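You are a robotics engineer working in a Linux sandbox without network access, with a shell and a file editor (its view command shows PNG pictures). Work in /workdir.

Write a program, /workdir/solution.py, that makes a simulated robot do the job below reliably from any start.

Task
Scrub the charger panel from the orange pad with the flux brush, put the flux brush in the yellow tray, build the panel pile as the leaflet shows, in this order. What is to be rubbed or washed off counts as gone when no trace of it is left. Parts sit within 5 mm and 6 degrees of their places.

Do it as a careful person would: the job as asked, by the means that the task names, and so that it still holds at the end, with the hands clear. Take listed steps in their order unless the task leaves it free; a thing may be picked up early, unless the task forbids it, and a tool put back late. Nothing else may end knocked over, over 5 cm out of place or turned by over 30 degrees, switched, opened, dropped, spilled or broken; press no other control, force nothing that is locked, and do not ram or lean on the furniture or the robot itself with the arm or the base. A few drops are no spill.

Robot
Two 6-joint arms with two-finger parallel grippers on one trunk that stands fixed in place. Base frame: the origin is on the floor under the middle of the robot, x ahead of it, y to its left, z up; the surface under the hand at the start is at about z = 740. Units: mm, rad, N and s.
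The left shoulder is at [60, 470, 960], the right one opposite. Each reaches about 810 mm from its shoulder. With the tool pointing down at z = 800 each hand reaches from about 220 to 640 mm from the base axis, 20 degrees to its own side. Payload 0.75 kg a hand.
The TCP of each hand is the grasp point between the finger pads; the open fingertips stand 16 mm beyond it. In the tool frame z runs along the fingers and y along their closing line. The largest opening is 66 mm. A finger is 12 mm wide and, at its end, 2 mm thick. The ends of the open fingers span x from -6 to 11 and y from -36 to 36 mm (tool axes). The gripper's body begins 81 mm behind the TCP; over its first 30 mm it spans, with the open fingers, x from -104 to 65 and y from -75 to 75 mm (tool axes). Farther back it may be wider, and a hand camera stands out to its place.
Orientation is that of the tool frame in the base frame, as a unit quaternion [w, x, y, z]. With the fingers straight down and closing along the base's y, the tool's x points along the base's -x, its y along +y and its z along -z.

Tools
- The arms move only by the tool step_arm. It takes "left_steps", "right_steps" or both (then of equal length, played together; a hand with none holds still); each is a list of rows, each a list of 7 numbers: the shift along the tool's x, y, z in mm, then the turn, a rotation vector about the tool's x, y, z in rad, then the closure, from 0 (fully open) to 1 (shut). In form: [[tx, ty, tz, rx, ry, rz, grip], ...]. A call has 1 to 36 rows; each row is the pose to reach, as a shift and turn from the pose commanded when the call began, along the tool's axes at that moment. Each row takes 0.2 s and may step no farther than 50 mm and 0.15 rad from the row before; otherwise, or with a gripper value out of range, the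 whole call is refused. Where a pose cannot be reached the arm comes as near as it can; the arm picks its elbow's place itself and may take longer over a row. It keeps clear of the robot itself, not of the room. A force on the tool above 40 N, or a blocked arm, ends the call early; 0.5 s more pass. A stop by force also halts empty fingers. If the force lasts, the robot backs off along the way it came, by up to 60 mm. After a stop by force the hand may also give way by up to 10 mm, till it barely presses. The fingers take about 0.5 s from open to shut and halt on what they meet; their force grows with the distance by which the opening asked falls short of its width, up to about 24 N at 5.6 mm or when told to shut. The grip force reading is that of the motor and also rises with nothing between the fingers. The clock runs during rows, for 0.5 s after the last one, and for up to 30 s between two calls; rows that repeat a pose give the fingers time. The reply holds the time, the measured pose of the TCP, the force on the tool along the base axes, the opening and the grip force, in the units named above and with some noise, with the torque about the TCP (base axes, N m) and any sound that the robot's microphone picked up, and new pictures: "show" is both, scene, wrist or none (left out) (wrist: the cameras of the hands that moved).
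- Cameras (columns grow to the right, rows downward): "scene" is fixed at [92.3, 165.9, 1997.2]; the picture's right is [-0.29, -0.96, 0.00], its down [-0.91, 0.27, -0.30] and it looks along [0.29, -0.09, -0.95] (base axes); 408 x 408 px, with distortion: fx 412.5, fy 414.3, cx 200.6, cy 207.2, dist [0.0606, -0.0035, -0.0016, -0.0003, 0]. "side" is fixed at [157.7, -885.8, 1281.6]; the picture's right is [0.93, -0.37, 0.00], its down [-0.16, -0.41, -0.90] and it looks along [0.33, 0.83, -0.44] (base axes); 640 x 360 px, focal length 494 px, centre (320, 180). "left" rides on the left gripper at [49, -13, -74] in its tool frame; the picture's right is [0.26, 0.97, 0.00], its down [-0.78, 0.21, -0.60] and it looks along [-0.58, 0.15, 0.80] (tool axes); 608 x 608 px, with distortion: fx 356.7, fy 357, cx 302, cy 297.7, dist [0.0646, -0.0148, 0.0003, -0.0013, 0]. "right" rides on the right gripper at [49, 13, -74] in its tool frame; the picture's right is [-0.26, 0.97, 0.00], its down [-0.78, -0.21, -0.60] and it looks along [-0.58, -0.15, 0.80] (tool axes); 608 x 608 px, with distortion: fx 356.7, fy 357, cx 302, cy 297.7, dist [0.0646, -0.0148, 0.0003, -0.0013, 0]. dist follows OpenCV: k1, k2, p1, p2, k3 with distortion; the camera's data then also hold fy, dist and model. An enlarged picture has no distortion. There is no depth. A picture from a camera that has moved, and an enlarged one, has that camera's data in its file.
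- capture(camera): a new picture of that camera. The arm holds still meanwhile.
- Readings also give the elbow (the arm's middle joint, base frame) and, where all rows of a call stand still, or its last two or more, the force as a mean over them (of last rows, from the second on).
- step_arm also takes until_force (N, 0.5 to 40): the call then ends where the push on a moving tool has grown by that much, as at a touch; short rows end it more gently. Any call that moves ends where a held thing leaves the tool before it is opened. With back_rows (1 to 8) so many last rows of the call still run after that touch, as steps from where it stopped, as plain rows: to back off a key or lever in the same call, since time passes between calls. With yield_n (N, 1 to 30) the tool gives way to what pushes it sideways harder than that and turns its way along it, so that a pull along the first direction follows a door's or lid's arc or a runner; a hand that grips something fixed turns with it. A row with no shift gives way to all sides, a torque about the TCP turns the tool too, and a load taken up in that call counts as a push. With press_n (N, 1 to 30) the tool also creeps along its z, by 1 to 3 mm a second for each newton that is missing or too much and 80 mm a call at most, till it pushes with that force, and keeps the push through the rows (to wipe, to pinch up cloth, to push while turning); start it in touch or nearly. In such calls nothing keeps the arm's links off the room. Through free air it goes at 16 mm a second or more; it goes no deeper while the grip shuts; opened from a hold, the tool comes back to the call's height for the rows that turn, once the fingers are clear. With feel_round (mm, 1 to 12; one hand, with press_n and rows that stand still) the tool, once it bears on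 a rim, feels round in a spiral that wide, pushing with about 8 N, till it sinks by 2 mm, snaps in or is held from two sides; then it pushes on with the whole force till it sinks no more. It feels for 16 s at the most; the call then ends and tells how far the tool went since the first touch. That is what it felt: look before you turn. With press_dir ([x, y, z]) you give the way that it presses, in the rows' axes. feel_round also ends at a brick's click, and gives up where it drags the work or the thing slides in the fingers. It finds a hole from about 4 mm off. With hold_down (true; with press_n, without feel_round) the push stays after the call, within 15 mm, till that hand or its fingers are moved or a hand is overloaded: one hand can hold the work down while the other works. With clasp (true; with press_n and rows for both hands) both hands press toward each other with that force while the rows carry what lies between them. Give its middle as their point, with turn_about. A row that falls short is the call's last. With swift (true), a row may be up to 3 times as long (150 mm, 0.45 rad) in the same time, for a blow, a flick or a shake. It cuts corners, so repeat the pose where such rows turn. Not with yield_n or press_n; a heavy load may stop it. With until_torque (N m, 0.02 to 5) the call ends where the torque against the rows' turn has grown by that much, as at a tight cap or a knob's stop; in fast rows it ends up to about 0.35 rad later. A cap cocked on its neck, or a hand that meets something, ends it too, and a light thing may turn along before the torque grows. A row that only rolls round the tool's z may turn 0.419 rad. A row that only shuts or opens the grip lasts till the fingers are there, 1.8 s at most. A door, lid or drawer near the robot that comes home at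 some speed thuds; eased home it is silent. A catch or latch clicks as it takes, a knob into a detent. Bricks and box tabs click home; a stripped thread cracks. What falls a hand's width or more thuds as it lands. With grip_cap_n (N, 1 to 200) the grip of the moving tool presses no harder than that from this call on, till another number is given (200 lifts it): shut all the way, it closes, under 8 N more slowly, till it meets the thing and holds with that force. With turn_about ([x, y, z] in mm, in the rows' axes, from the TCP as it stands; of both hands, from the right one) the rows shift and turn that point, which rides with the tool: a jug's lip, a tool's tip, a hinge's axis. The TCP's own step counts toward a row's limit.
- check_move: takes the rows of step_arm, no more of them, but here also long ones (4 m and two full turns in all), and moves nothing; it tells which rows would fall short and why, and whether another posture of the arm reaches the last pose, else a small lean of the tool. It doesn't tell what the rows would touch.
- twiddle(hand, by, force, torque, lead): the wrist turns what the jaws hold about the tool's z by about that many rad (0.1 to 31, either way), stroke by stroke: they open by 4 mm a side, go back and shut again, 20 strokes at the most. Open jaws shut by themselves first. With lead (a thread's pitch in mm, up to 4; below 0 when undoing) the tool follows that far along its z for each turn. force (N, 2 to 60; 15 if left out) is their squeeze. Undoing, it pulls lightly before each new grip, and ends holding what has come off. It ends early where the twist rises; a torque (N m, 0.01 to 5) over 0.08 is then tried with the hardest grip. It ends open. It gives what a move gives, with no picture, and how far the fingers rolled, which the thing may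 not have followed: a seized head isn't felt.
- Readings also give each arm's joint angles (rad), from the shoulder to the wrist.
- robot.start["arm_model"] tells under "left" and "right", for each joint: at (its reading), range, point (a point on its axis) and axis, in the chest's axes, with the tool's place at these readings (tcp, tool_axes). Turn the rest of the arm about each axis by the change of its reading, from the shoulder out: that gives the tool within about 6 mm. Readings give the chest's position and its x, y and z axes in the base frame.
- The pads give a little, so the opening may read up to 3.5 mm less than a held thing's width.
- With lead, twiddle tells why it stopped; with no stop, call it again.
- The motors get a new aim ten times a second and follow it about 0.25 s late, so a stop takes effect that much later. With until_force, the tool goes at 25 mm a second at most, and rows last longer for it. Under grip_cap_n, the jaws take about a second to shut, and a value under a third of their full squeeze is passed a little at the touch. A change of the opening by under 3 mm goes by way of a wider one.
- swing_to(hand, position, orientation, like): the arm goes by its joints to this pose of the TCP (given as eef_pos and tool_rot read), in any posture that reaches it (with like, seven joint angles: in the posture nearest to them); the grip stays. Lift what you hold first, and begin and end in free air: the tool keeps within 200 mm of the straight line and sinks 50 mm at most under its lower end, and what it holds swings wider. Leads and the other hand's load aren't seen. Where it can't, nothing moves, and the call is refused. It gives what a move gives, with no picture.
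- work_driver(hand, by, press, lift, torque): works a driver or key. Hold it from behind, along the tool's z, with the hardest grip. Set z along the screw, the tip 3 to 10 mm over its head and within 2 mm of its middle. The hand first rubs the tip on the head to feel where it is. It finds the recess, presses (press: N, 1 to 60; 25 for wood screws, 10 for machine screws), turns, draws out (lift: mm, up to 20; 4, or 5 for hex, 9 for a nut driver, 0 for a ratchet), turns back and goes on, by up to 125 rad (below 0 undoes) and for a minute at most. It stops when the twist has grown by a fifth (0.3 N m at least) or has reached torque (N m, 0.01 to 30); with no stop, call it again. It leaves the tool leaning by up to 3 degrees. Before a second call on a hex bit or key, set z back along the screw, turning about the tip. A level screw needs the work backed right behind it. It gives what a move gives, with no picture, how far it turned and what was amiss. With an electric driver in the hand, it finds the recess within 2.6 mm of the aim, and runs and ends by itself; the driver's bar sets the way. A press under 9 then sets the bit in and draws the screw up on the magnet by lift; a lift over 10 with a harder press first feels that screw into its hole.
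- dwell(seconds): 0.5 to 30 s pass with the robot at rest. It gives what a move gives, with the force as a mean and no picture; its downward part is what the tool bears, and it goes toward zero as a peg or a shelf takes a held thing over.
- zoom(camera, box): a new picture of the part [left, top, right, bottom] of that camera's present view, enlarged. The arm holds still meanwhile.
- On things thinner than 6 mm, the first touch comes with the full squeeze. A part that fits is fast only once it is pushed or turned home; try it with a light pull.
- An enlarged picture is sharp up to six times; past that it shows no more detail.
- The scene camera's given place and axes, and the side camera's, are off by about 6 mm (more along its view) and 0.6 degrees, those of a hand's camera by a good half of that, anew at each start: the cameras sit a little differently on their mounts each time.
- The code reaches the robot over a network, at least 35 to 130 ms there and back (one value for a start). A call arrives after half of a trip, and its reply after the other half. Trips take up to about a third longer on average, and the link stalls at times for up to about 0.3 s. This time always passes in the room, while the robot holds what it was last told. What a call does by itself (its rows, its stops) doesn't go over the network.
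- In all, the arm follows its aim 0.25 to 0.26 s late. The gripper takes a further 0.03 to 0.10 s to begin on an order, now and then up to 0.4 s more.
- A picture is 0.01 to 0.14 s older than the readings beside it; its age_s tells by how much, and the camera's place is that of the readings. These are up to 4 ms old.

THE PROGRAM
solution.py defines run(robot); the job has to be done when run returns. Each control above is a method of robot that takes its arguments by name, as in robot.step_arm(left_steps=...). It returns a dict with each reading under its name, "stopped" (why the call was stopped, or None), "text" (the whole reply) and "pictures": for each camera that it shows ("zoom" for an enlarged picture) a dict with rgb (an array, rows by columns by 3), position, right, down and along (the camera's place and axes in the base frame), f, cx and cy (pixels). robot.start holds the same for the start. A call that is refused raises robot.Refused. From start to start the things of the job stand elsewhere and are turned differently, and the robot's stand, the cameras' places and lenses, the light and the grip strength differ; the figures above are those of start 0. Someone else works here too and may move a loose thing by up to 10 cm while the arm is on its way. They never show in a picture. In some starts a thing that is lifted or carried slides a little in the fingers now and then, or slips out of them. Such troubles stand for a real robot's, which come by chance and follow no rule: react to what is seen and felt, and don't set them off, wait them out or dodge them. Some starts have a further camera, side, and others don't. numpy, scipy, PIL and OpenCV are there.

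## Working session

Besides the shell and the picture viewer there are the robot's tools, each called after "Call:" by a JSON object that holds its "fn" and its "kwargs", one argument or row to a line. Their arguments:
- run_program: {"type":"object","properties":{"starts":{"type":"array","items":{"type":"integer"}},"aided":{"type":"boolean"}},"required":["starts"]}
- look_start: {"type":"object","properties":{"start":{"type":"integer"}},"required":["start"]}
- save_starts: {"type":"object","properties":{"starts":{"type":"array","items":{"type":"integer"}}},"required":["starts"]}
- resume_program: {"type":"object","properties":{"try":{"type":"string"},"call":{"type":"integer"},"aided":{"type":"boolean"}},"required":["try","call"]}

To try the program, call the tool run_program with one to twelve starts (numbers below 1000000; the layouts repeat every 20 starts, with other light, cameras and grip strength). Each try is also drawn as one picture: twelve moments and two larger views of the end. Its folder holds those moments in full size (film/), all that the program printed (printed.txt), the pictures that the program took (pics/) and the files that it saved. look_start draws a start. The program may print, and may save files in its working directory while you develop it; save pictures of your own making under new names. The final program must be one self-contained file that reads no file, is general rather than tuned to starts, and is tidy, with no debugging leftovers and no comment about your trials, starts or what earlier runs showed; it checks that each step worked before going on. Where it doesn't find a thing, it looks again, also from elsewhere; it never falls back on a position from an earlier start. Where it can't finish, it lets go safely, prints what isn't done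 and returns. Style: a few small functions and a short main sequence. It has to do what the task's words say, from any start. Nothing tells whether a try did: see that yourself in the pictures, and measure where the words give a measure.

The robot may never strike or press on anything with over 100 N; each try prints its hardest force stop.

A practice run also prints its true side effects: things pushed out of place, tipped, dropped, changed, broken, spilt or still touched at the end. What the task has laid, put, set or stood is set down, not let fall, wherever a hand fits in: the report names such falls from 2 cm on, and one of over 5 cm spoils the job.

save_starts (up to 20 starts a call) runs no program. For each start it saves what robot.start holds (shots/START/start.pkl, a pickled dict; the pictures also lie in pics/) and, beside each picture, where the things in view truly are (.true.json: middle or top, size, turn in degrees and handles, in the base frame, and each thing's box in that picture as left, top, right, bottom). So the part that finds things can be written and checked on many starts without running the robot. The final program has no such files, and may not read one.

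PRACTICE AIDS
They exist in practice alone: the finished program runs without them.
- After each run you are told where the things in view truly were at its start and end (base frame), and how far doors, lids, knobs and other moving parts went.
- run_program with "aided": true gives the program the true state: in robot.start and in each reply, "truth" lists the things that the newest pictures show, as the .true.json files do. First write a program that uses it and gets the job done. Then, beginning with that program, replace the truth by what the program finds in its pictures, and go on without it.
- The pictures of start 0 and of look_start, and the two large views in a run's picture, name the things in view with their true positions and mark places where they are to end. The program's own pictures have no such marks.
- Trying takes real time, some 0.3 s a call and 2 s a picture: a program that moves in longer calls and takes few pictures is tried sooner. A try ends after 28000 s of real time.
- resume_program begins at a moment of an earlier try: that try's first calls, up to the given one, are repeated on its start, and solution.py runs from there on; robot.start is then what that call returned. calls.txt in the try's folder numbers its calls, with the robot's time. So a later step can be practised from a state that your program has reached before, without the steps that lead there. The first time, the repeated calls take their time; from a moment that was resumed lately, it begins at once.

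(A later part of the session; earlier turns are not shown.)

```bash
cd /workdir && wc -l src/* && cat build.sh && cat resume.sh && cat dev/brief.sh && cat dev/debug.py
```

```text
   68 src/a_base.py
  156 src/b_models.py
  190 src/c_vision.py
  263 src/d_arm.py
  336 src/e_cell.py
  221 src/f_panels.py
  203 src/g_plates.py
  154 src/h_brush.py
  104 src/i_pile.py
   81 src/j_main.py
 1776 total
#!/bin/sh
# build.sh [extra.py]: join src/*.py (and an experiment) into solution.py
cd /workdir; cat src/[a-z]_*.py $1 > solution.py
#!/bin/sh
# resume.sh RUN STEP [LAST_STEP]: build a program that goes on from a saved step
cd /workdir
cat dev/debug.py > /tmp/x.py
cat >> /tmp/x.py <<EOP
def run(robot):
    cell=load_state(robot,'/workdir/runs/$1/state$2.pkl')
    steps=[prepare,scrub,put_brush_away]+[add_part]*9
    for number in range($2,${3:-11}+1):
        STEP(cell,number)
        if not persist(cell,steps[number],${4:-5}): return print('NOT DONE',number)
    STEP(cell,number+1)
EOP
./build.sh /tmp/x.py
python - <<EOP
import pickle
t=pickle.load(open('runs/$1/state$2.pkl','rb'))['reply']['time']; print('time',t)
EOP
grep "step $2 " runs/$1/printed.txt
#!/bin/sh
# brief.sh RUN: the main lines of a try
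grep -E "^(=====|Trouble|Not done|The panel|haze|off |brush|patch|turn|next|SOUND|left Pinch|right Pinch|Traceback|[A-Za-z]*Error)" /workdir/runs/$1/printed.txt | sed 's/np.float64//g; s/np.int64//g; s/99999999*/9/g; s/00000000*[0-9]*//g; s/  */ /g' | cut -c1-${2:-130}


import pickle, time, traceback
np.set_printoptions(precision=2, suppress=True, linewidth=170)
def truth_errors(cell, truth):
    names={'panel':'charger panel','carrier':'panel carrier','brush':'flux brush','tray':'yellow tray','pad':'orange pad','holder':'sheet holder','separator':'separator sheet','cover':'cardboard cover','leaflet':'leaflet'}
    out=[]
    for t in cell.things:
        c=[u for u in truth if u['name']==names[t.kind] and 'centre' in u]
        if c:
            u=min(c,key=lambda u:np.linalg.norm(u['centre'][:2]-t.T[:2,3]))
            out.append(f"{t.kind[:4]} {np.round(t.T[:2,3]-u['centre'][:2],1)} {(yaw_of(t.T)/DEG-u['yaw']+180)%360-180:.1f}")
    print('; '.join(out))
def save_state(cell,name='state.pkl'):
    pickle.dump(dict(things=[(t.kind,t.T) for t in cell.things],pile=[cell.things.index(t) for t in cell.pile],
        plain={k:getattr(cell,k) for k in ('furniture','area','calibrated','scene','scene_error')},
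        arms=[dict({k:getattr(a,k) for k in ('errors','mount','sent','bias','band','heading','opening','in_hand','width','came_from')},
                   held=cell.things.index(a.held) if a.held else None,hold=a.hold and (type(a.hold).__name__,vars(a.hold))) for a in cell.arms],
        reply={k:v for k,v in cell.reply.items() if k!='pictures'}),open(name,'wb'))
def load_state(robot,path):
    s=pickle.load(open(path,'rb'))
    robot.start.setdefault('pictures',{})
    for k in ('scene','left','right'): robot.start['pictures'].setdefault(k,s['plain']['scene'])
    for k,v in s['reply'].items(): robot.start.setdefault(k,v)
    cell=Cell(robot); cell.things=[Thing(*t) for t in s['things']]; cell.pile=[cell.things[i] for i in s['pile']]
    for k,v in s['plain'].items(): setattr(cell,k,v)
    for a,d in zip(cell.arms,s['arms']):
        for k,v in d.items(): setattr(a,k,v)
        if a.held is not None: a.held=cell.things[a.held]
        a.hold=globals()[a.hold[0]](**a.hold[1]) if a.hold and a.held else None
    return cell
SHOT=[0]
def overlay(view,things):
    drawn,owner=draw(view,things); im=view.rgb.copy()
    e=cv2.Canny(drawn,60,120)>0; im[e]=(im[e]*0.4+np.array([255,0,255])*0.6); return im
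def DEBUG(view,thing,found,cell):
    SHOT[0]+=1
    T=found.D@thing.T; d=np.r_[T[:3,3]-thing.T[:3,3],twist(found.D)[3:]/DEG]
    print(f'look {SHOT[0]} {thing.kind} {found.good}/{found.visible}',d.round(1))
    cv2.imwrite(f'look{SHOT[0]:03d}.jpg',overlay(view,moved([thing],found.D))[...,::-1])
    pickle.dump((view.rgb,view.K,view.C,view.hidden,thing.kind,thing.T,[(t.kind,t.T) for t in cell.things if t is not thing]),open(f'look{SHOT[0]:03d}.pkl','wb'))
def NOTE(text,arm,T):
    print(text,f't={arm.cell.reply["time"]:.0f}','off',np.r_[arm.tool[:3,3]-T[:3,3],twist(arm.tool@inv(T))[3:]/DEG].round(1),'F',arm.reading('force'))
def TRUTH(reply,*names):
    for t in reply.get('truth',[]):
        if 'centre' in t and any(n in t['name'] for n in names): print('   true',t['name'],t['centre'],t['yaw'],t['tilt'],t['foot_top_z'])
def LOG(arm,q,off):
    print('  err',((arm.q-q)*1000).round(1),'cmd-read',((arm.sent-arm.read_joints()+sag(arm.q))*1000).round(1),'head',arm.heading.astype(int),np.linalg.norm(off[:3]).round(1))
def SNAP(cell,arm):
    SHOT[0]+=1
    r=cell.call('capture',camera=arm.hand); cv2.imwrite(f'look{SHOT[0]:03d}.jpg',r['pictures'][arm.hand]['rgb'][...,::-1]); print('snap',SHOT[0])
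LAST={}
_call=Cell.call
def _spy(cell,name,**k):
    r=_call(cell,name,**k); LAST['n']=LAST.get('n',0)+1
    if 'time' in r and name!='zoom':
        h='left' if 'left_steps' in k or k.get('hand',k.get('camera'))=='left' else 'right'
        extra=[l for l in r.get('text','').split('\n') if not l.startswith(('left_','right_','time','chest','left joints','right joints'))]
        open('log.txt','a').write(f"{r['time']} {name} {h} n={len(k.get(h+'_steps',[]))} pos={r[h+'_eef_pos']} q={r[h+'_joint angles']} F={r[h+'_force']} w={r[h+'_grip_width']} {extra}\n")
    if 'truth' in r: LAST['truth']=r['truth']
    if r.get('sound') or 'thud' in r.get('text','') : print('SOUND',r.get('sound'),r['text'][-200:])
    return r
Cell.call=_spy
def TRUE(cell):
    ts=[t for t in LAST.get('truth',[]) if 'centre' in t]
    c=[t for t in ts if t['name']=='panel carrier']
    if not c: return
    C=flat(*c[0]['centre'][:2],c[0]['yaw']*DEG)
    print('   TRUE carrier',c[0]['centre'],c[0]['yaw'],[(t['name'][:4],apply(inv(C),t['centre']).round(1).tolist(),round(t['yaw']-c[0]['yaw'],1),t['tilt']) for t in ts if t is not c[0] and np.linalg.norm(np.subtract(t['centre'],c[0]['centre'])[:2])<130])
def SAY(*a): print(*a)
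def STEP(cell,number):
    print(f'===== step {number} t={cell.reply["time"]} calls={LAST.get("n",0)} cpu={time.process_time():.0f} wall={time.strftime("%H:%M:%S")}'); save_state(cell,f'state{number}.pkl')
```

```bash
cd /workdir && cat src/a_base.py src/b_*.py
```

```text
import itertools
from dataclasses import dataclass, replace

import cv2
import numpy as np
from scipy.optimize import least_squares
from scipy.spatial.transform import Rotation

BENCH = 740.0
DEG = np.pi / 180
UP = np.array([0.0, 0.0, 1.0])


class Trouble(Exception):
    """A step did not work."""


# ---------------------------------------------------------------- poses

def rot(vector):
    return cv2.Rodrigues(np.asarray(vector, float))[0]


def pose(shift=(0, 0, 0), turn=(0, 0, 0)):
    T = np.eye(4)
    T[:3, :3], T[:3, 3] = rot(turn), shift
    return T


def flat(x, y, yaw, z=BENCH):
    return pose((x, y, z), (0, 0, yaw))


def axes(point, z, y):
    """The frame at a point with this z axis and a y axis as near to the given one as can be."""
    z = np.asarray(z, float) / np.linalg.norm(z)
    x = np.cross(y, z) / np.linalg.norm(np.cross(y, z))
    return np.vstack([np.c_[x, np.cross(z, x), z, point], [0, 0, 0, 1]])


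def inv(T):
    return np.linalg.inv(T)


def twist(T):
    """Shift and rotation vector of a pose."""
    return np.r_[T[:3, 3], Rotation.from_matrix(T[:3, :3]).as_rotvec()]


def apply(T, points):
    return np.asarray(points, float) @ T[:3, :3].T + T[:3, 3]


def yaw_of(T):
    return np.arctan2(T[1, 0], T[0, 0])


def raised(T, height):
    return pose((0, 0, height)) @ T


def distance(A, B):
    return np.linalg.norm(A[:3, 3] - B[:3, 3])


def spread(mm, degrees):
    return np.r_[np.broadcast_to(mm, 3), np.broadcast_to(degrees, 3) * DEG].astype(float)


# ---------------------------------------------------------------- what the things look like

TEAL, BLACK = (25, 100, 120), (34, 36, 42)
BOARD, PANEL, LAYER, FLOOR, TRAY, PAD = 1.6, 17.6, 18.2, 6.0, 4.0, 5.0
THICK = {'separator': 2.0, 'cover': 4.0}


@dataclass
class Model:
    parts: list        # coloured prisms, to draw it
    marks: list        # points that show well in a picture
    blocks: list       # boxes (low corner, high corner) to keep clear of
    back: tuple = ()   # further parts, and other marks, for a view of its underside


@dataclass(eq=False)
class Thing:
    kind: str
    T: np.ndarray

    @property
    def model(self):
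        return MODELS[self.kind]

    def seen_from(self, C):
        """The parts to draw and the marks to look for."""
        if self.model.back and (C - self.T)[:3, 3] @ self.T[:3, 2] < 0:
            return self.model.parts + self.model.back[0], self.model.back[1]
        return self.model.parts, self.model.marks

    def shell(self, gap=25):
        """Points all over the outside of the thing, in its own frame."""
        return np.array([point for low, high in self.model.blocks for point in itertools.product(
            *(np.linspace(a, b, 2 + int((b - a) / gap)) for a, b in zip(low, high)))])


def rect(x, y, length, width):
    return np.array([[-1, -1], [1, -1], [1, 1], [-1, 1]]) * [length / 2, width / 2] + [x, y]


def disc(x, y, radius):
    angles = np.arange(12) * np.pi / 6
    return np.c_[np.cos(angles), np.sin(angles)] * radius + [x, y]


def level(outline, z):
    return np.c_[outline, np.full(len(outline), z)]


def prism(outline, low, high, top, side=None, bottom=None, lean=(0, 0)):
    corners = np.r_[level(outline, low), level(np.add(outline, lean), high)]
    return corners, top, side or top, bottom or side or top


def rim(outline, z, gap):
    """Evenly spaced points round an outline."""
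    return [point for a, b in zip(level(outline, z), np.roll(level(outline, z), -1, 0))
            for point in np.linspace(a, b, max(1, round(np.linalg.norm(b - a) / gap)), endpoint=False)]


def panel_back(x):
    """The chips on the solder side of one board."""
    large = [(-7.2, 22.3, 6.2, 4.4), (11.8, 20.4, 4.6, 4.6), (5.4, -30, 4.4, 3.4)]
    small = [(-11, 32), (-7.5, 32), (-4, 32), (-14, 28), (-14, 25), (1, 28), (7.5, 26), (15, 27), (1.5, 21), (0, 16), (-13.5, 14), (-10, 13),
             (-6.5, 12), (-3, 13), (7, 14), (10.5, 13), (14, 14), (12, 9), (-11.5, 7.5), (-7, 6), (-2, 7.5), (-3, 3), (-4, -9), (2.5, -9), (6, -10),
             (9, -14), (-10, -12), (-10, -15.5), (-10, -18.5), (-10, -22), (-14.5, -14), (-14.5, -20), (-4.5, -19), (0, -23), (-5, -25), (-11, -31)]
    chips = [rect(*chip) + [x, 0] for chip in large + [(*at, 2, 2) for at in small]]
    return [prism(chip, -0.4, -0.2, (50, 62, 70)) for chip in chips], [(x + dx, y, -0.4) for dx, y, *_ in large + small[1::8]]


def panel_model():
    dark, slot = (45, 48, 52), (15, 50, 60)
    parts = [prism(rect(0, 0, 160, 86), 0, BOARD, (170, 170, 138), (110, 110, 85), (45, 185, 200))]
    marks = rim(rect(0, 0, 160, 86), BOARD / 2, 27)
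    back = [], list(marks)
    for x in (-60, -20, 20, 60):
        parts += [prism(rect(x + 3, -8, 14, 20), BOARD, 5, dark),
                  prism(rect(x + 3, -8, 18.4, 16), 3, 15, (75, 88, 55)),
                  prism(rect(x + 3, -8, 16, 14), 15, 15.5, dark),
                  prism(rect(x + 3, -8, 10.8, 10.6), 15.5, 16.4, (200, 215, 130)),
                  prism(rect(x - 14.5, -7, 4.6, 6.5), BOARD, 5, dark),
                  prism(rect(x, 15.5, 9.4, 6.6), BOARD, 5, dark)]
        marks += [(x + 3 + dx, -8 + dy, 16.4) for dx in (-5.4, 5.4) for dy in (-5.3, 5.3)]
        marks += [(x - 14.5, -7, 5), (x, 15.5, 5), (x + 15.5, 1, 10), (x + 15.5, -7.5, 10), (x - 1.5, -28.5, 10)]
        for dx, y, radius, height, sleeve in ((-10, -31.1, 4.9, 14.6, (35, 105, 95)), (2, 27, 4.9, 17.1, (62, 62, 82)),
                                              (12.9, 21, 4.9, 17.1, (62, 62, 82)), (-10, 16, 2.5, 9.6, (62, 70, 85))):
            parts += [prism(disc(x + dx, y, radius), BOARD, height - 0.1, sleeve),
                      prism(disc(x + dx, y, radius * 0.7), height - 0.1, height, (175, 190, 212))]
            marks.append((x + dx, y, height))
        parts += [prism(rect(x + dx, y, 2.8, 5.8), 4, 10, (35, 85, 170)) for dx, y in ((15.5, 1), (15.5, -7.5), (-1.5, -28.5))]
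        cuts, ends = [rect(x - 10.8, 35, 8, 2.8)], [(x + 20, y) for y in (-35, -11, 37) if x < 60]
        if ends:
            cuts += [rect(x + 20, -23, 2, 24), [(x + 19.7, -5), (x + 20.3, -5), (x + 21.5, 37), (x + 18.5, 37)]]
        parts += [prism(cut, BOARD, BOARD + 0.1, slot) for cut in cuts]
        marks += [(*end, BOARD) for end in ends]
        chips, spots = panel_back(x)
        back = back[0] + chips + [prism(cut, -0.1, 0, slot) for cut in cuts], back[1] + spots + [(*end, 0) for end in ends]
    return Model(parts, marks, [((-80, -43, 0), (80, 43, PANEL))], back)


def carrier_model():
    parts = [prism(rect(0, 0, 216, 202), 0, FLOOR, (48, 48, 55), BLACK),
             prism(rect(0, -96, 62, 4.5), FLOOR, FLOOR + 0.1, (150, 150, 155))]
    marks, blocks = rim(rect(0, 0, 216, 202), FLOOR / 2, 18), [((-108, -101, 0), (108, 101, FLOOR))]
    for sx, sy in itertools.product((-1, 1), repeat=2):
        for wing, flare in ((rect(92.5 * sx, 96.5 * sy, 25, 3), (0, 4 * sy)), (rect(103.5 * sx, 85.5 * sy, 3, 25), (4 * sx, 0))):
            parts += [prism(wing, z, z + 16, BLACK) for z in (FLOOR, 20, 36, 52)] + [prism(wing, 68, 76, BLACK, lean=flare)]
            both = np.r_[wing, wing + flare]
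            blocks.append(((*both.min(0), 0), (*both.max(0), 76)))
    return Model(parts, marks, blocks)


def brush_model():
    spine = np.array([(-91, 24.5), (-5, 6), (17, -9), (26, -11.7), (92, -11.7)])
    half = np.array([[0, 6.2], [0, 6.6], [0, 6], [0, 5], [0, 5]])
    parts = [prism(rect(57, -24, 61, 15.5), -4, 4, (40, 42, 46))]
    for share, top, colour in ((1, 2, (26, 32, 38)), (0.6, 6, (58, 64, 72))):
        low, high = spine - half * share, spine + half * share
        parts += [prism([low[i], low[i + 1], high[i + 1], high[i]], top - 4, top, colour) for i in range(4)]
    bristles = [(26.3, -21), (26.3, -32), (87.5, -32), (87.5, -21), (92, -16)]
    marks = rim(np.r_[(spine - half)[:3], bristles, (spine + half)[::-1]], 0, 10)
    return Model(parts, marks, [((-91, 8, -7), (-45, 31, 7)), ((-45, -16, -7), (26, 20, 7)), ((26, -31.5, -7), (92, -7, 7))])


def tray_model():
    walls = [rect(s * 50, 0, 4, 236) for s in (-1, 1)] + [rect(0, s * 117.5, 101, 4) for s in (-1, 1)]
    parts = [prism(rect(0, 0, 100, 235), 0, TRAY, (185, 165, 25))] + [prism(w, 0, 20, (200, 180, 40), (150, 130, 20)) for w in walls]
    return Model(parts, rim(rect(0, 0, 105, 240), 20, 25), [((*w.min(0), 0), (*w.max(0), 20)) for w in walls] + [((-50, -117, 0), (50, 117, 1))])


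def holder_model():
    prongs = [rect(x + dx, y, 3, 22) for x in (-40, 0, 40) for dx in (-4, 4) for y in (-66, 66)]
    parts = [prism(rect(0, 0, 104, 180), 0, 5, (80, 90, 108))] + [prism(p, 5, 45, (70, 82, 95)) for p in prongs]
    return Model(parts, rim(rect(0, 0, 104, 180), 5, 30), [((-52, -90, 0), (52, 90, 45))])


def slab_model(length, width, low, high, face, edge, gap=22):
    outline = rect(0, 0, length, width)
    return Model([prism(outline, low, high, face, edge, face)], rim(outline, (low + high) / 2, gap),
                 [((-length / 2, -width / 2, low), (length / 2, width / 2, high))])


MODELS = {'panel': panel_model(), 'carrier': carrier_model(), 'brush': brush_model(), 'tray': tray_model(),
          'holder': holder_model(), 'pad': slab_model(190, 100, 0, PAD, (160, 80, 42), (120, 60, 30)),
          'separator': slab_model(200, 186, -1, 1, (150, 170, 192), (185, 200, 220)),
          'cover': slab_model(200, 186, -2, 2, (110, 98, 75), (150, 135, 110)),
          'leaflet': slab_model(420, 297, -3, 0, (175, 185, 195), (175, 185, 195), 40)}
ON_ITS_SIDE = pose((0, 0, 7))
PARTS_DOWN = pose((0, 0, PANEL), (np.pi, 0, 0))
RESTING = {'panel': [np.eye(4), PARTS_DOWN], 'brush': [ON_ITS_SIDE, ON_ITS_SIDE @ pose(turn=(np.pi, 0, 0))],
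           'separator': [pose((0, 0, 1))], 'cover': [pose((0, 0, 2))]}
LEANING = pose((0, 67.5, 132), (63 * DEG, 0, 0))
RACK = [('holder', np.eye(4))] + [(kind, axes((x + 93 * tilt, 0, 98), (1, 0, -tilt), (0, 0, 1))) for kind, x, tilt in
                                  (('separator', 40, 0.033), ('separator', 0, 0.033), ('cover', -40, 0.0))]
```

```bash
cd /workdir && cat src/c_*.py src/d_*.py
```

```text
# ---------------------------------------------------------------- seeing

@dataclass
class View:
    """A picture without distortion, its camera matrix and the camera's pose."""
    rgb: np.ndarray
    K: np.ndarray
    C: np.ndarray
    hidden: np.ndarray = None

    @classmethod
    def of(cls, picture, C, blockers=()):
        """Blockers are balls (x, y, z, radius) that stand in the way."""
        K = np.array([[picture['f'], 0, picture['cx']], [0, picture.get('fy', picture['f']), picture['cy']], [0, 0, 1]], float)
        rgb = np.asarray(picture['rgb'], np.uint8)
        maps = cv2.initUndistortRectifyMap(K, np.array(picture.get('dist', [0] * 5), float), None, K, rgb.shape[1::-1], cv2.CV_32FC2)
        view = cls(cv2.remap(rgb, maps[0], None, cv2.INTER_CUBIC), K, C)
        view.hidden = cv2.remap(np.zeros(rgb.shape[:2], np.uint8), maps[0], None, cv2.INTER_NEAREST, borderValue=1)
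        for ball in blockers:
            depth = (ball[:3] - C[:3, 3]) @ C[:3, 2]
            if depth > ball[3] + 5:
                cv2.circle(view.hidden, view.pixels(ball[:3]).astype(int).tolist(), int(ball[3] * K[0, 0] / depth), 1, -1)
        return view

    def pixels(self, points):
        local = (np.asarray(points) - self.C[:3, 3]) @ self.C[:3, :3]
        return local[..., :2] / np.maximum(local[..., 2:], 1) * self.K[[0, 1], [0, 1]] + self.K[:2, 2]

    def turned(self, C, K, size):
        """What a camera in the same place sees that is turned to C and has the matrix K."""
        H = K @ C[:3, :3].T @ self.C[:3, :3] @ inv(self.K)
        blur = max(0.01, 0.4 * self.K[0, 0] / K[0, 0])
        rgb = cv2.warpPerspective(cv2.GaussianBlur(self.rgb, (0, 0), blur), H, size, borderValue=TEAL)
        return View(rgb, K, C, cv2.warpPerspective(self.hidden, H, size, flags=cv2.INTER_NEAREST, borderValue=1))

    def facing(self, point, reach, step, along=None):
        """A square view round a point, `reach` mm to each side, `step` mm to the pixel."""
        C = axes(self.C[:3, 3], point - self.C[:3, 3] if along is None else along, self.C[:3, 1] if along is None else (0, -1, 0))
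        local, size = apply(inv(C), point), int(2 * reach / step)
        f = local[2] / step
        K = np.array([[f, 0, size / 2 - local[0] / step], [0, f, size / 2 - local[1] / step], [0, 0, 1]])
        return self.turned(C, K, (size, size))


def draw(view, things, fine=3):
    """The things as this camera would see them on the bench, and which of them each pixel shows (from 1)."""
    height, width = view.rgb.shape[:2]
    image, jobs = np.full((height * fine, width * fine, 4), (*TEAL, 0), np.uint8), []
    for number, thing in enumerate(things, 1):
        for corners, *colours in thing.seen_from(view.C)[0]:
            points = apply(thing.T, corners)
            offsets = points - view.C[:3, 3]
            if (offsets @ view.C[:3, 2]).min() > 5:
                jobs.append((round(thing.T[2, 3] + np.sign(thing.T[2, 2]) * corners[:, 2].mean(), 1), -np.linalg.norm(offsets.mean(0)), number, points, colours))
    for _, _, number, points, (top, side, bottom) in sorted(jobs, key=lambda job: job[:2]):
        corners = np.round(((view.pixels(points) + 0.5) * fine - 0.5) * 16).astype(np.int32)
        low, high = np.split(corners, 2)
        cv2.fillConvexPoly(image, cv2.convexHull(corners), (*side, number), shift=4)
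        if cv2.contourArea(high, True) < 0:
            cv2.fillConvexPoly(image, high, (*top, number), shift=4)
        if cv2.contourArea(low, True) > 0:
            cv2.fillConvexPoly(image, low, (*bottom, number), shift=4)
    rgb = cv2.resize(image[..., :3], (width, height), interpolation=cv2.INTER_AREA)
    return cv2.GaussianBlur(rgb, (0, 0), 0.7), image[fine // 2::fine, fine // 2::fine, 3]


def moved(things, D):
    return [replace(thing, T=D @ thing.T) for thing in things]


def likeness(view, things, margin=3):
    """How well a drawing of the things fits the picture at each shift; the middle of the map is no shift."""
    drawn, owner = draw(view, things, 2)
    mask = cv2.dilate((owner > 0).astype(np.uint8), np.ones((2 * margin + 1,) * 2))
    x, y, w, h = cv2.boundingRect(mask)
    if min(w, h) < 4:
        return np.zeros(owner.shape, np.float32)
    real = np.where(view.hidden[..., None] > 0, np.uint8(TEAL), view.rgb)
    rows, columns = owner.shape
    real = cv2.copyMakeBorder(real, *[max(rows, columns) // 2 + 1] * 4, cv2.BORDER_CONSTANT, value=TEAL)
    real = real[y + 1:y + h + rows, x + 1:x + w + columns].astype(np.float32)
    weight = mask[y:y + h, x:x + w].astype(np.float32)
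    patch = drawn[y:y + h, x:x + w].astype(np.float32)
    patch = (patch - patch[weight > 0].mean(0)) * weight[..., None]
    sums = [cv2.matchTemplate(np.ascontiguousarray(layer), weight, cv2.TM_CCORR) for layer in (*cv2.split(real), (real ** 2).sum(2))]
    variance = sums[3] - sum(s ** 2 for s in sums[:3]) / weight.sum()
    energy = (patch ** 2).sum()
    return cv2.matchTemplate(real, patch, cv2.TM_CCORR) / np.sqrt(energy * np.maximum(variance, 0.2 * energy))


def search(view, things, centre, reach, turns, step, along=None):
    """Rough matches, best first, as (score, motion): the things turn about the line of sight and shift across it."""
    size = max(np.linalg.norm(apply(t.T, t.shell()) - centre, axis=1).max() for t in things)
    small = view.facing(centre, reach + size, step, along)
    hub, found = pose(centre) @ pose(turn=twist(small.C)[3:]), []
    for turn in turns:
        spin = hub @ pose(turn=(0, 0, turn)) @ inv(hub)
        scores = likeness(small, moved(things, spin))
        for row, column in np.argwhere((scores > 0.25) & (scores == cv2.dilate(scores, np.ones((9, 9))))):
            shift = (np.array([column, row]) - len(scores) // 2) * step
            if np.abs(shift).max() <= reach:
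                found.append((float(scores[row, column]), pose(hub[:3, :2] @ shift) @ spin))
    return sorted(found, key=lambda item: -item[0])


def detail(rgb):
    """A picture's sharp changes of colour and brightness, without its soft shadows."""
    logs = np.log(np.float32(rgb) + 50)
    logs -= 0.7 * logs.mean(2, keepdims=True)
    return cv2.GaussianBlur(logs, (0, 0), 1.0) - cv2.GaussianBlur(logs, (0, 0), 3.8)


def match_patch(real, patch, reach):
    """Where a patch lies in a piece of picture, and a matrix that drops the direction in which it can't tell."""
    scores = cv2.matchTemplate(real, patch, cv2.TM_CCOEFF_NORMED)
    away = (np.mgrid[-reach:reach + 1, -reach:reach + 1] ** 2).sum(0) / reach ** 2
    row, column = np.unravel_index(np.argmax((scores - 0.03 * away)[1:-1, 1:-1]), (2 * reach - 1,) * 2)
    s = scores[row:row + 3, column:column + 3]
    if s[1, 1] < 0.45:
        return None
    mixed = (s[2, 2] + s[0, 0] - s[0, 2] - s[2, 0]) / 4
    bend = -np.array([[s[1, 2] + s[1, 0] - 2 * s[1, 1], mixed], [mixed, s[2, 1] + s[0, 1] - 2 * s[1, 1]]])
    finer = np.clip(np.linalg.pinv(bend, 0.1) @ [s[1, 2] - s[1, 0], s[2, 1] - s[0, 1]] / 2, -1, 1)
    slopes = np.reshape(np.gradient(patch.astype(float), axis=(1, 0)), (2, -1))
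    strength, directions = np.linalg.eigh(slopes @ slopes.T)
    return finer + [column + 1 - reach, row + 1 - reach], (directions * np.sqrt(np.clip(strength / strength[1] * 1.15 - 0.15, 0, 1))).T


def match(view, things, others, reach, half=9):
    """The marks found in the picture, as (thing's index, mark, pixel, weight), and how many were in sight."""
    drawn, owner = draw(view, things + others)
    pad, found, visible = half + reach, [], 0
    real, drawn = cv2.copyMakeBorder(detail(view.rgb), *[pad] * 4, cv2.BORDER_CONSTANT), detail(drawn)
    for index, thing in enumerate(things):
        marks = thing.seen_from(view.C)[1]
        for mark, pixel in zip(marks, view.pixels(apply(thing.T, marks))):
            x, y = np.round(pixel).astype(int)
            if not (half <= x < drawn.shape[1] - half and half <= y < drawn.shape[0] - half):
                continue
            window = np.s_[y - half:y + half + 1, x - half:x + half + 1]
            if view.hidden[window].any() or drawn[window].std() < 0.003 or index + 1 not in owner[y - 2:y + 3, x - 2:x + 3]:
                continue
            visible += 1
            hit = match_patch(real[y:y + 2 * pad + 1, x:x + 2 * pad + 1], drawn[window], reach)
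            if hit:
                found.append((index, mark, pixel + hit[0], hit[1]))
    return [np.array(column) for column in zip(*found)], visible


def misses(view, poses, matches):
    index, marks, pixels, weights = matches
    T = np.array(poses)[index]
    points = np.einsum('nij,nj->ni', T[:, :3, :3], marks) + T[:, :3, 3]
    return np.einsum('nij,nj->ni', weights, view.pixels(points) - pixels)


@dataclass
class Fit:
    D: np.ndarray            # the motion that takes the things to where they are seen
    matches: list = None
    good: int = 0
    visible: int = 0

    def holds(self, least=10, share=0.6):
        return self.good >= max(least, share * self.visible)


def fit(view, things, frame, sigma, others=(), start=np.eye(4), reaches=(10, 4, 3)):
    """Move the things together till their drawing fits the picture; sigma is their freedom along the frame's axes."""
    def motion(x):
        return frame @ pose(x[:3], x[3:]) @ back

    def errors(x):
        D = motion(x)
        return misses(view, [D @ thing.T for thing in things], matches)

    back = inv(frame)
    x = twist(back @ start @ frame)
    for reach in reaches:
        matches, visible = match(view, moved(things, motion(x)), list(others), reach)
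        if not matches:
            return Fit(motion(x), visible=visible)
        for slack in (reach, reach / 2, 2, 1, 1):
            trust = 2 / np.sqrt(1 + (errors(x) ** 2).sum(1, keepdims=True) / slack ** 2)
            at, *beside = [np.r_[(errors(y) * trust).ravel(), y / sigma] for y in x + np.eye(7, 6, -1) * 1e-5]
            x = x - np.linalg.lstsq((beside - at).T / 1e-5, at, rcond=None)[0]
    good = np.linalg.norm(errors(x), axis=1) < 2.8
    return Fit(motion(x), [column[good] for column in matches], int(good.sum()), visible)


# ---------------------------------------------------------------- the arms

SIDE = {'left': 1.0, 'right': -1.0}
UPPER_ARM, CRANK, FOREARM, HAND = 305.85, 0.19595, 300.0, 199.7
LOW = np.array([-2.0, -1.5, 0.50, -2.9, 0.22, -2.9])
HIGH = np.array([2.2, 1.19, 2.8, 2.9, 2.08, 2.9])
SLACK = np.array([0.1, 0.025, 0.15, 0.1, 0.1, 0.1])
PARKED = np.array([1.85, -0.8, 2.25, 0.0, 1.6, 0.6])
FRICTION = np.array([2.0, 13.0, 6.0, 3.5, 4.0, 3.0]) / 1000
LEVER = np.array([550.0, 550.0, 400.0, 200.0, 200.0, 100.0])
WIDE = 66.0


def turns(axis, angles):
    """A stack of rotations about the y (1) or z (2) axis."""
    R = np.tile(np.eye(3), (len(angles), 1, 1))
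    i, j = (axis + 1) % 3, (axis + 2) % 3
    R[:, i, i] = R[:, j, j] = np.cos(angles)
    R[:, j, i], R[:, i, j] = np.sin(angles), -np.sin(angles)
    return R


def links(hand, q):
    """Shoulder, elbows, wrists and tool poses for a stack of joint vectors."""
    q = np.atleast_2d(q) * [-SIDE[hand], 1, 1, -SIDE[hand], 1, -SIDE[hand]]
    shoulder, waist = np.array([60, 470 * SIDE[hand], 960]), turns(2, q[:, 0])
    elbow = shoulder + UPPER_ARM * (waist @ turns(1, q[:, 1] + CRANK))[:, :, 2]
    forearm = waist @ turns(1, q[:, 1] + q[:, 2])
    wrist, T = elbow + FOREARM * forearm[:, :, 2], np.tile(np.eye(4), (len(q), 1, 1))
    T[:, :3, :3] = forearm @ turns(2, q[:, 3]) @ turns(1, q[:, 4]) @ turns(2, q[:, 5])
    T[:, :3, 3] = wrist + HAND * T[:, :3, 2]
    return shoulder, elbow, wrist, T


def forward(hand, q):
    return links(hand, q)[3][0]


def inverse(hand, T, slack=0.0):
    """The joints that put the tool at T, or None."""
    way = T[:3, 3] - HAND * T[:3, 2] - [60, 470 * SIDE[hand], 960]
    length, heading, sign = np.linalg.norm(way), np.arctan2(way[1], way[0]), -SIDE[hand]
    bend = np.arccos(np.clip((length ** 2 - UPPER_ARM ** 2 - FOREARM ** 2) / (2 * UPPER_ARM * FOREARM), -1, 1))
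    lift = np.arccos(way[2] / length) - np.arctan2(FOREARM * np.sin(bend), UPPER_ARM + FOREARM * np.cos(bend))
    M = (rot((0, 0, heading)) @ rot((0, lift + bend, 0))).T @ T[:3, :3]
    q = np.array([sign * heading, lift - CRANK, bend + CRANK, sign * np.arctan2(M[1, 2], M[0, 2]),
                  np.arccos(np.clip(M[2, 2], -1, 1)), sign * np.arctan2(M[2, 1], -M[2, 0])])
    return q if np.all(q > LOW - slack) and np.all(q < HIGH + slack) else None


def outreach(q):
    """How far the wrist is out from the shoulder's axis."""
    return UPPER_ARM * np.sin(q[1] + CRANK) + FOREARM * np.sin(q[1] + q[2])


def sag(q):
    """How far each joint hangs behind its command under the arm's weight."""
    return np.array([0, 3.2e-5 * outreach(q), 0.0075, 0, 0, 0])


def finger_balls(opening):
    return np.array([(x + sx * wide, sy * (opening / 2 + out), z, radius) for sx in (-1, 1) for sy in (-1, 1)
                     for x, wide, out, z, radius in ((2.5, 3, 1, 13, 3), (2, 5, 2, 7, 3.5), (2, 7, 3.5, 0, 4), (2, 9, 5.5, -9, 5),
                                                     (1, 11, 8, -19, 6), (1, 14, 10, -30, 8), (0, 16, 12, -44, 10), (0, 14, 14, -62, 12))])


def body_balls(hand):
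    rail = [(x, y, z, 8) for x in (-14, 14) for y in np.linspace(-69, 69, 9) for z in (-87, -101)]
    lens = [(55, -14.5 * SIDE[hand], -86, 12), (35, -12 * SIDE[hand], -92, 8), (26, 25, -104, 7), (26, -25, -104, 7)]
    return np.array(rail + lens + [(-98, 0, -122, 25), (-72, 0, -130, 24), (-45, 0, -130, 18), (-10, 0, -123, 32), (0, 0, -160, 36)])


def gaps(balls, blocks):
    """For each set of balls, the least gap to any of the blocks (inverse poses, half sizes)."""
    back, half = blocks
    local = np.abs(np.einsum('bij,npj->npbi', back[:, :3, :3], balls[..., :3], optimize=True) + back[:, :3, 3]) - half
    outside = np.linalg.norm(np.maximum(local, 0), axis=-1) + np.minimum(local.max(-1), 0)
    return (outside.min(-1) - balls[..., 3]).min(-1)


def between(A, B, mm=8.0, rad=0.04):
    """Poses on the straight way from A to B, without A."""
    turn = twist(inv(A) @ B)[3:]
    count = int(max(distance(A, B) / mm, np.linalg.norm(turn) / rad)) + 1
    return [pose((B[:3, 3] - A[:3, 3]) * k) @ A @ pose(turn=turn * k) for k in np.arange(1, count + 1) / count]


def joint_line(a, b, mm=25.0):
    return np.linspace(a, b, 2 + int(np.abs(b - a) @ LEVER / mm))


class Arm:
    def __init__(self, cell, hand):
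        self.cell, self.hand = cell, hand
        self.errors = np.zeros(12)           # offsets of the six joints and of the camera on its mount
        self.mount = inv(self.read_pose()) @ camera_pose(cell.robot.start['pictures'][hand])
        self.sent = self.read_joints()
        self.bias, self.band = np.zeros(6), FRICTION.copy()
        self.heading = np.zeros(6)
        self.opening, self.width = WIDE, 0.0
        self.held = self.hold = self.in_hand = self.came_from = None

    def reading(self, name):
        return self.cell.reply[f'{self.hand}_{name}']

    def read_pose(self):
        return pose(self.reading('eef_pos'), Rotation.from_quat(np.roll(self.reading('tool_rot'), -1)).as_rotvec())

    def read_joints(self):
        return np.delete(np.array(self.reading('joint angles'), float), 2)

    @property
    def q(self):
        return self.read_joints() + self.errors[:6]

    @property
    def tool(self):
        return forward(self.hand, self.q)

    def camera(self, joints, errors):
        return forward(self.hand, joints + errors[:6]) @ self.mount @ pose(errors[6:9], errors[9:])

    def balls(self, q, opening=None, load=None, skip=0):
        """The arm as balls (x, y, z, radius) for a stack of joint vectors, without the first `skip` rings of the fingers."""
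        fingers = finger_balls(self.opening if opening is None else opening).reshape(4, -1, 4)[:, skip:].reshape(-1, 4)
        local = np.vstack([fingers, body_balls(self.hand)] + ([] if load is None else [level(load, 1.0)]))
        shoulder, elbow, wrist, T = links(self.hand, q)
        points = [np.einsum('nij,pj->npi', T[:, :3, :3], local[:, :3]) + T[:, None, :3, 3]]
        points += [(a + (b - a) * k)[:, None] for a, b in ((wrist, elbow), (elbow, shoulder)) for k in np.arange(6) / 6]
        radii = np.r_[local[:, 3], [36] * 6, [45] * 6]
        return np.dstack([np.hstack(points), np.tile(radii, (len(T), 1))])

    def clearance(self, q, blocks, **how):
        """The least gap to the blocks, of the hand to its own arm and of the wrist to the shoulder's axis, for a stack of joint vectors."""
        balls = self.balls(q, **how)
        hand, own = balls[:, :-14, None], balls[:, None, -10:]
        inner = (np.linalg.norm(hand[..., :3] - own[..., :3], axis=-1) - hand[..., 3] - own[..., 3]).min((1, 2))
        return np.min([gaps(balls, blocks), inner + 15, outreach(np.atleast_2d(q).T) - 65], axis=0)

    def load(self):
        return None if self.held is None else apply(self.in_hand, self.held.shell())

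    def send(self, commands, openings):
        """Play joint commands as rows."""
        poses = links(self.hand, commands)[3]
        while len(poses):
            back, rows = inv(forward(self.hand, self.sent)), []
            while len(rows) < min(36, len(poses)) and (not rows or np.linalg.norm(rows[-1][3:6]) < 2.2):
                rows.append([*map(float, twist(back @ poses[len(rows)])), float(1 - openings[len(rows)] / WIDE)])
            stopped = self.cell.call('step_arm', **{f'{self.hand}_steps': rows})['stopped']
            count = len(rows)
            self.sent, self.opening = commands[count - 1], openings[count - 1]
            if stopped or np.abs(self.read_joints() - self.sent).max() > 0.13:
                self.take_over()
                raise Trouble(f'the {self.hand} arm stopped: {stopped or "it fell short"}')
            poses, commands, openings = poses[count:], commands[count:], openings[count:]

    def take_over(self):
        """Command the place where the arm stands, so that later rows start from a known pose."""
        self.sent, self.heading = self.read_joints() - sag(self.q), np.zeros(6)
        T = forward(self.hand, self.sent)
        self.cell.call('swing_to', hand=self.hand, position=T[:3, 3].tolist(), like=np.insert(self.sent, 2, 0).tolist(),
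                       orientation=np.roll(Rotation.from_matrix(T[:3, :3]).as_quat(), 1).tolist())

    def follow(self, path, openings=None, pace=1.0, dead=0.25):
        """Go through joint vectors; each joint's command leads by its sag and its friction."""
        openings = np.broadcast_to(self.opening if openings is None else openings, len(path))
        commands, grips, turned = [self.sent], [self.opening], self.q
        for q, opening in zip(path, openings):
            going = np.abs(q - turned) * LEVER > dead
            self.heading = np.where(going, np.sign(q - turned), self.heading)
            turned = np.where(going, q, turned)
            commands.append(q - self.errors[:6] - sag(q) + self.bias + self.heading * self.band)
            grips.append(opening)
        commands, poses = np.array(commands), links(self.hand, commands)[3]
        rows = [max(distance(a, b) / 42, np.linalg.norm(twist(inv(a) @ b)[3:]) / 0.115, np.abs(p - q).max() / 0.2, abs(wider) / 40) / pace + 1e-6
                for a, b, p, q, wider in zip(poses, poses[1:], commands, commands[1:], np.diff(grips))]
        clock = np.r_[0, np.cumsum(rows)]
        ticks = np.linspace(0, clock[-1], int(clock[-1]) + 2)[1:]
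        ticks = np.r_[ticks, ticks[-1]]
        self.send(np.array([np.interp(ticks, clock, column) for column in commands.T]).T, np.interp(ticks, clock, grips))

    def learn(self):
        """Note how far the command leads each joint that has just come to rest in free air."""
        seen = self.sent - self.read_joints() + sag(self.q)
        news = np.clip(seen - self.bias - self.heading * self.band, -0.012, 0.012) * np.abs(self.heading)
        self.bias = np.clip(self.bias + 0.55 * news, -0.02, 0.02)
        self.band = np.clip(self.band + 0.15 * news * self.heading, FRICTION / 2, FRICTION * 2)

    def settle(self, q, within=1.0, tries=5):
        for _ in range(tries):
            self.learn()
            off = twist(inv(self.tool) @ forward(self.hand, q))
            if np.linalg.norm(off[:3]) < within and np.linalg.norm(off[3:]) < within * 0.006:
                break
            still = np.abs(q - self.q) * LEVER < 0.4 * within
            self.heading[still] = 0
            self.follow([np.where(still, self.q, q)], dead=0.01)

    def glide(self, *poses, openings=None, pace=0.5, within=None):
        """Move the tool on straight lines; with `within`, correct it till it is that many mm from the last pose."""
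        legs = [between(A, B) for A, B in zip((self.tool,) + poses, poses)]
        path = [inverse(self.hand, T, SLACK) for leg in legs for T in leg]
        if any(q is None for q in path) or np.abs(np.diff([self.q] + path, axis=0)).max() > 1:
            raise Trouble(f'the {self.hand} arm cannot reach')
        if openings is not None:
            openings = np.interp(np.arange(len(path)) + 1, np.cumsum([0] + [len(leg) for leg in legs]), [self.opening, *openings])
        self.follow(path, openings, pace)
        if within:
            self.settle(path[-1], within)

    def grip(self, opening):
        self.send(np.array([self.sent] * 2), [opening] * 2)
        return self.reading('grip_width')

    def route(self, goal, margin=22):
        """Joint vectors on a free way to the goal, by way of as few random postures as it takes."""
        blocks, load, start = self.cell.blocks(self, [self.held], PANEL), self.load(), self.q
        ends = np.minimum(self.clearance([start, goal], blocks, load=load) - 2, margin)

        def free(a, b):
            path = joint_line(a, b)
            need = np.minimum(margin, np.minimum(*[gap + np.abs(path - end) @ LEVER / 25 for gap, end in zip(ends, (start, goal))]))
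            return all(np.all(self.clearance(path[k::4], blocks, load=load) > need[k::4]) for k in range(min(4, len(path))))

        trees, rng = ([[start]], [[goal]]), np.random.default_rng(0)
        ways = [[start, goal]] if free(start, goal) else []
        for attempt in range(600):
            if ways and (len(ways[0]) == 2 or attempt > 25):
                break
            via = start + (goal - start) * rng.choice([0, 1, rng.random()]) + [0, -0.2, 0, 0, 0, 0]
            via = np.clip(via + rng.normal(size=6) * [0.4, 0.4, 0.4, 0.6, 0.5, 0.8] * min(1.5, 0.3 + attempt / 60), LOW, HIGH)
            if self.clearance(via, blocks, load=load)[0] < margin:
                continue
            nearest = [[tree[0]] + sorted(tree[1:], key=lambda way: np.abs(way[-1] - via) @ LEVER)[:2] for tree in trees]
            grown = [next((way + [via] for way in near if free(way[-1], via)), None) for near in nearest]
            if all(grown):
                ways.append(grown[0] + grown[1][-2::-1])
            for tree, way in zip(trees, grown):
                tree += [way] if way else []
        if not ways:
            raise Trouble(f'no free way for the {self.hand} arm')
        way = min(ways, key=lambda way: (np.abs(np.diff(way, axis=0)) @ LEVER).sum())
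        return np.vstack([joint_line(a, b, 15)[1:] for a, b in zip(way, way[1:])])

    def travel(self, goal, within=None, opening=None):
        """Go to a pose or a joint vector round whatever is in the way."""
        goal = goal if goal.ndim == 1 else inverse(self.hand, goal, SLACK)
        if goal is None:
            raise Trouble(f'the {self.hand} arm cannot reach')
        self.follow(self.route(goal), opening)
        if within:
            self.settle(goal, within)

    def park(self):
        if np.abs(self.q - PARKED).max() > 0.15:
            self.travel(PARKED)


def camera_pose(picture):
    return axes(picture['position'], picture['along'], picture['down'])
```

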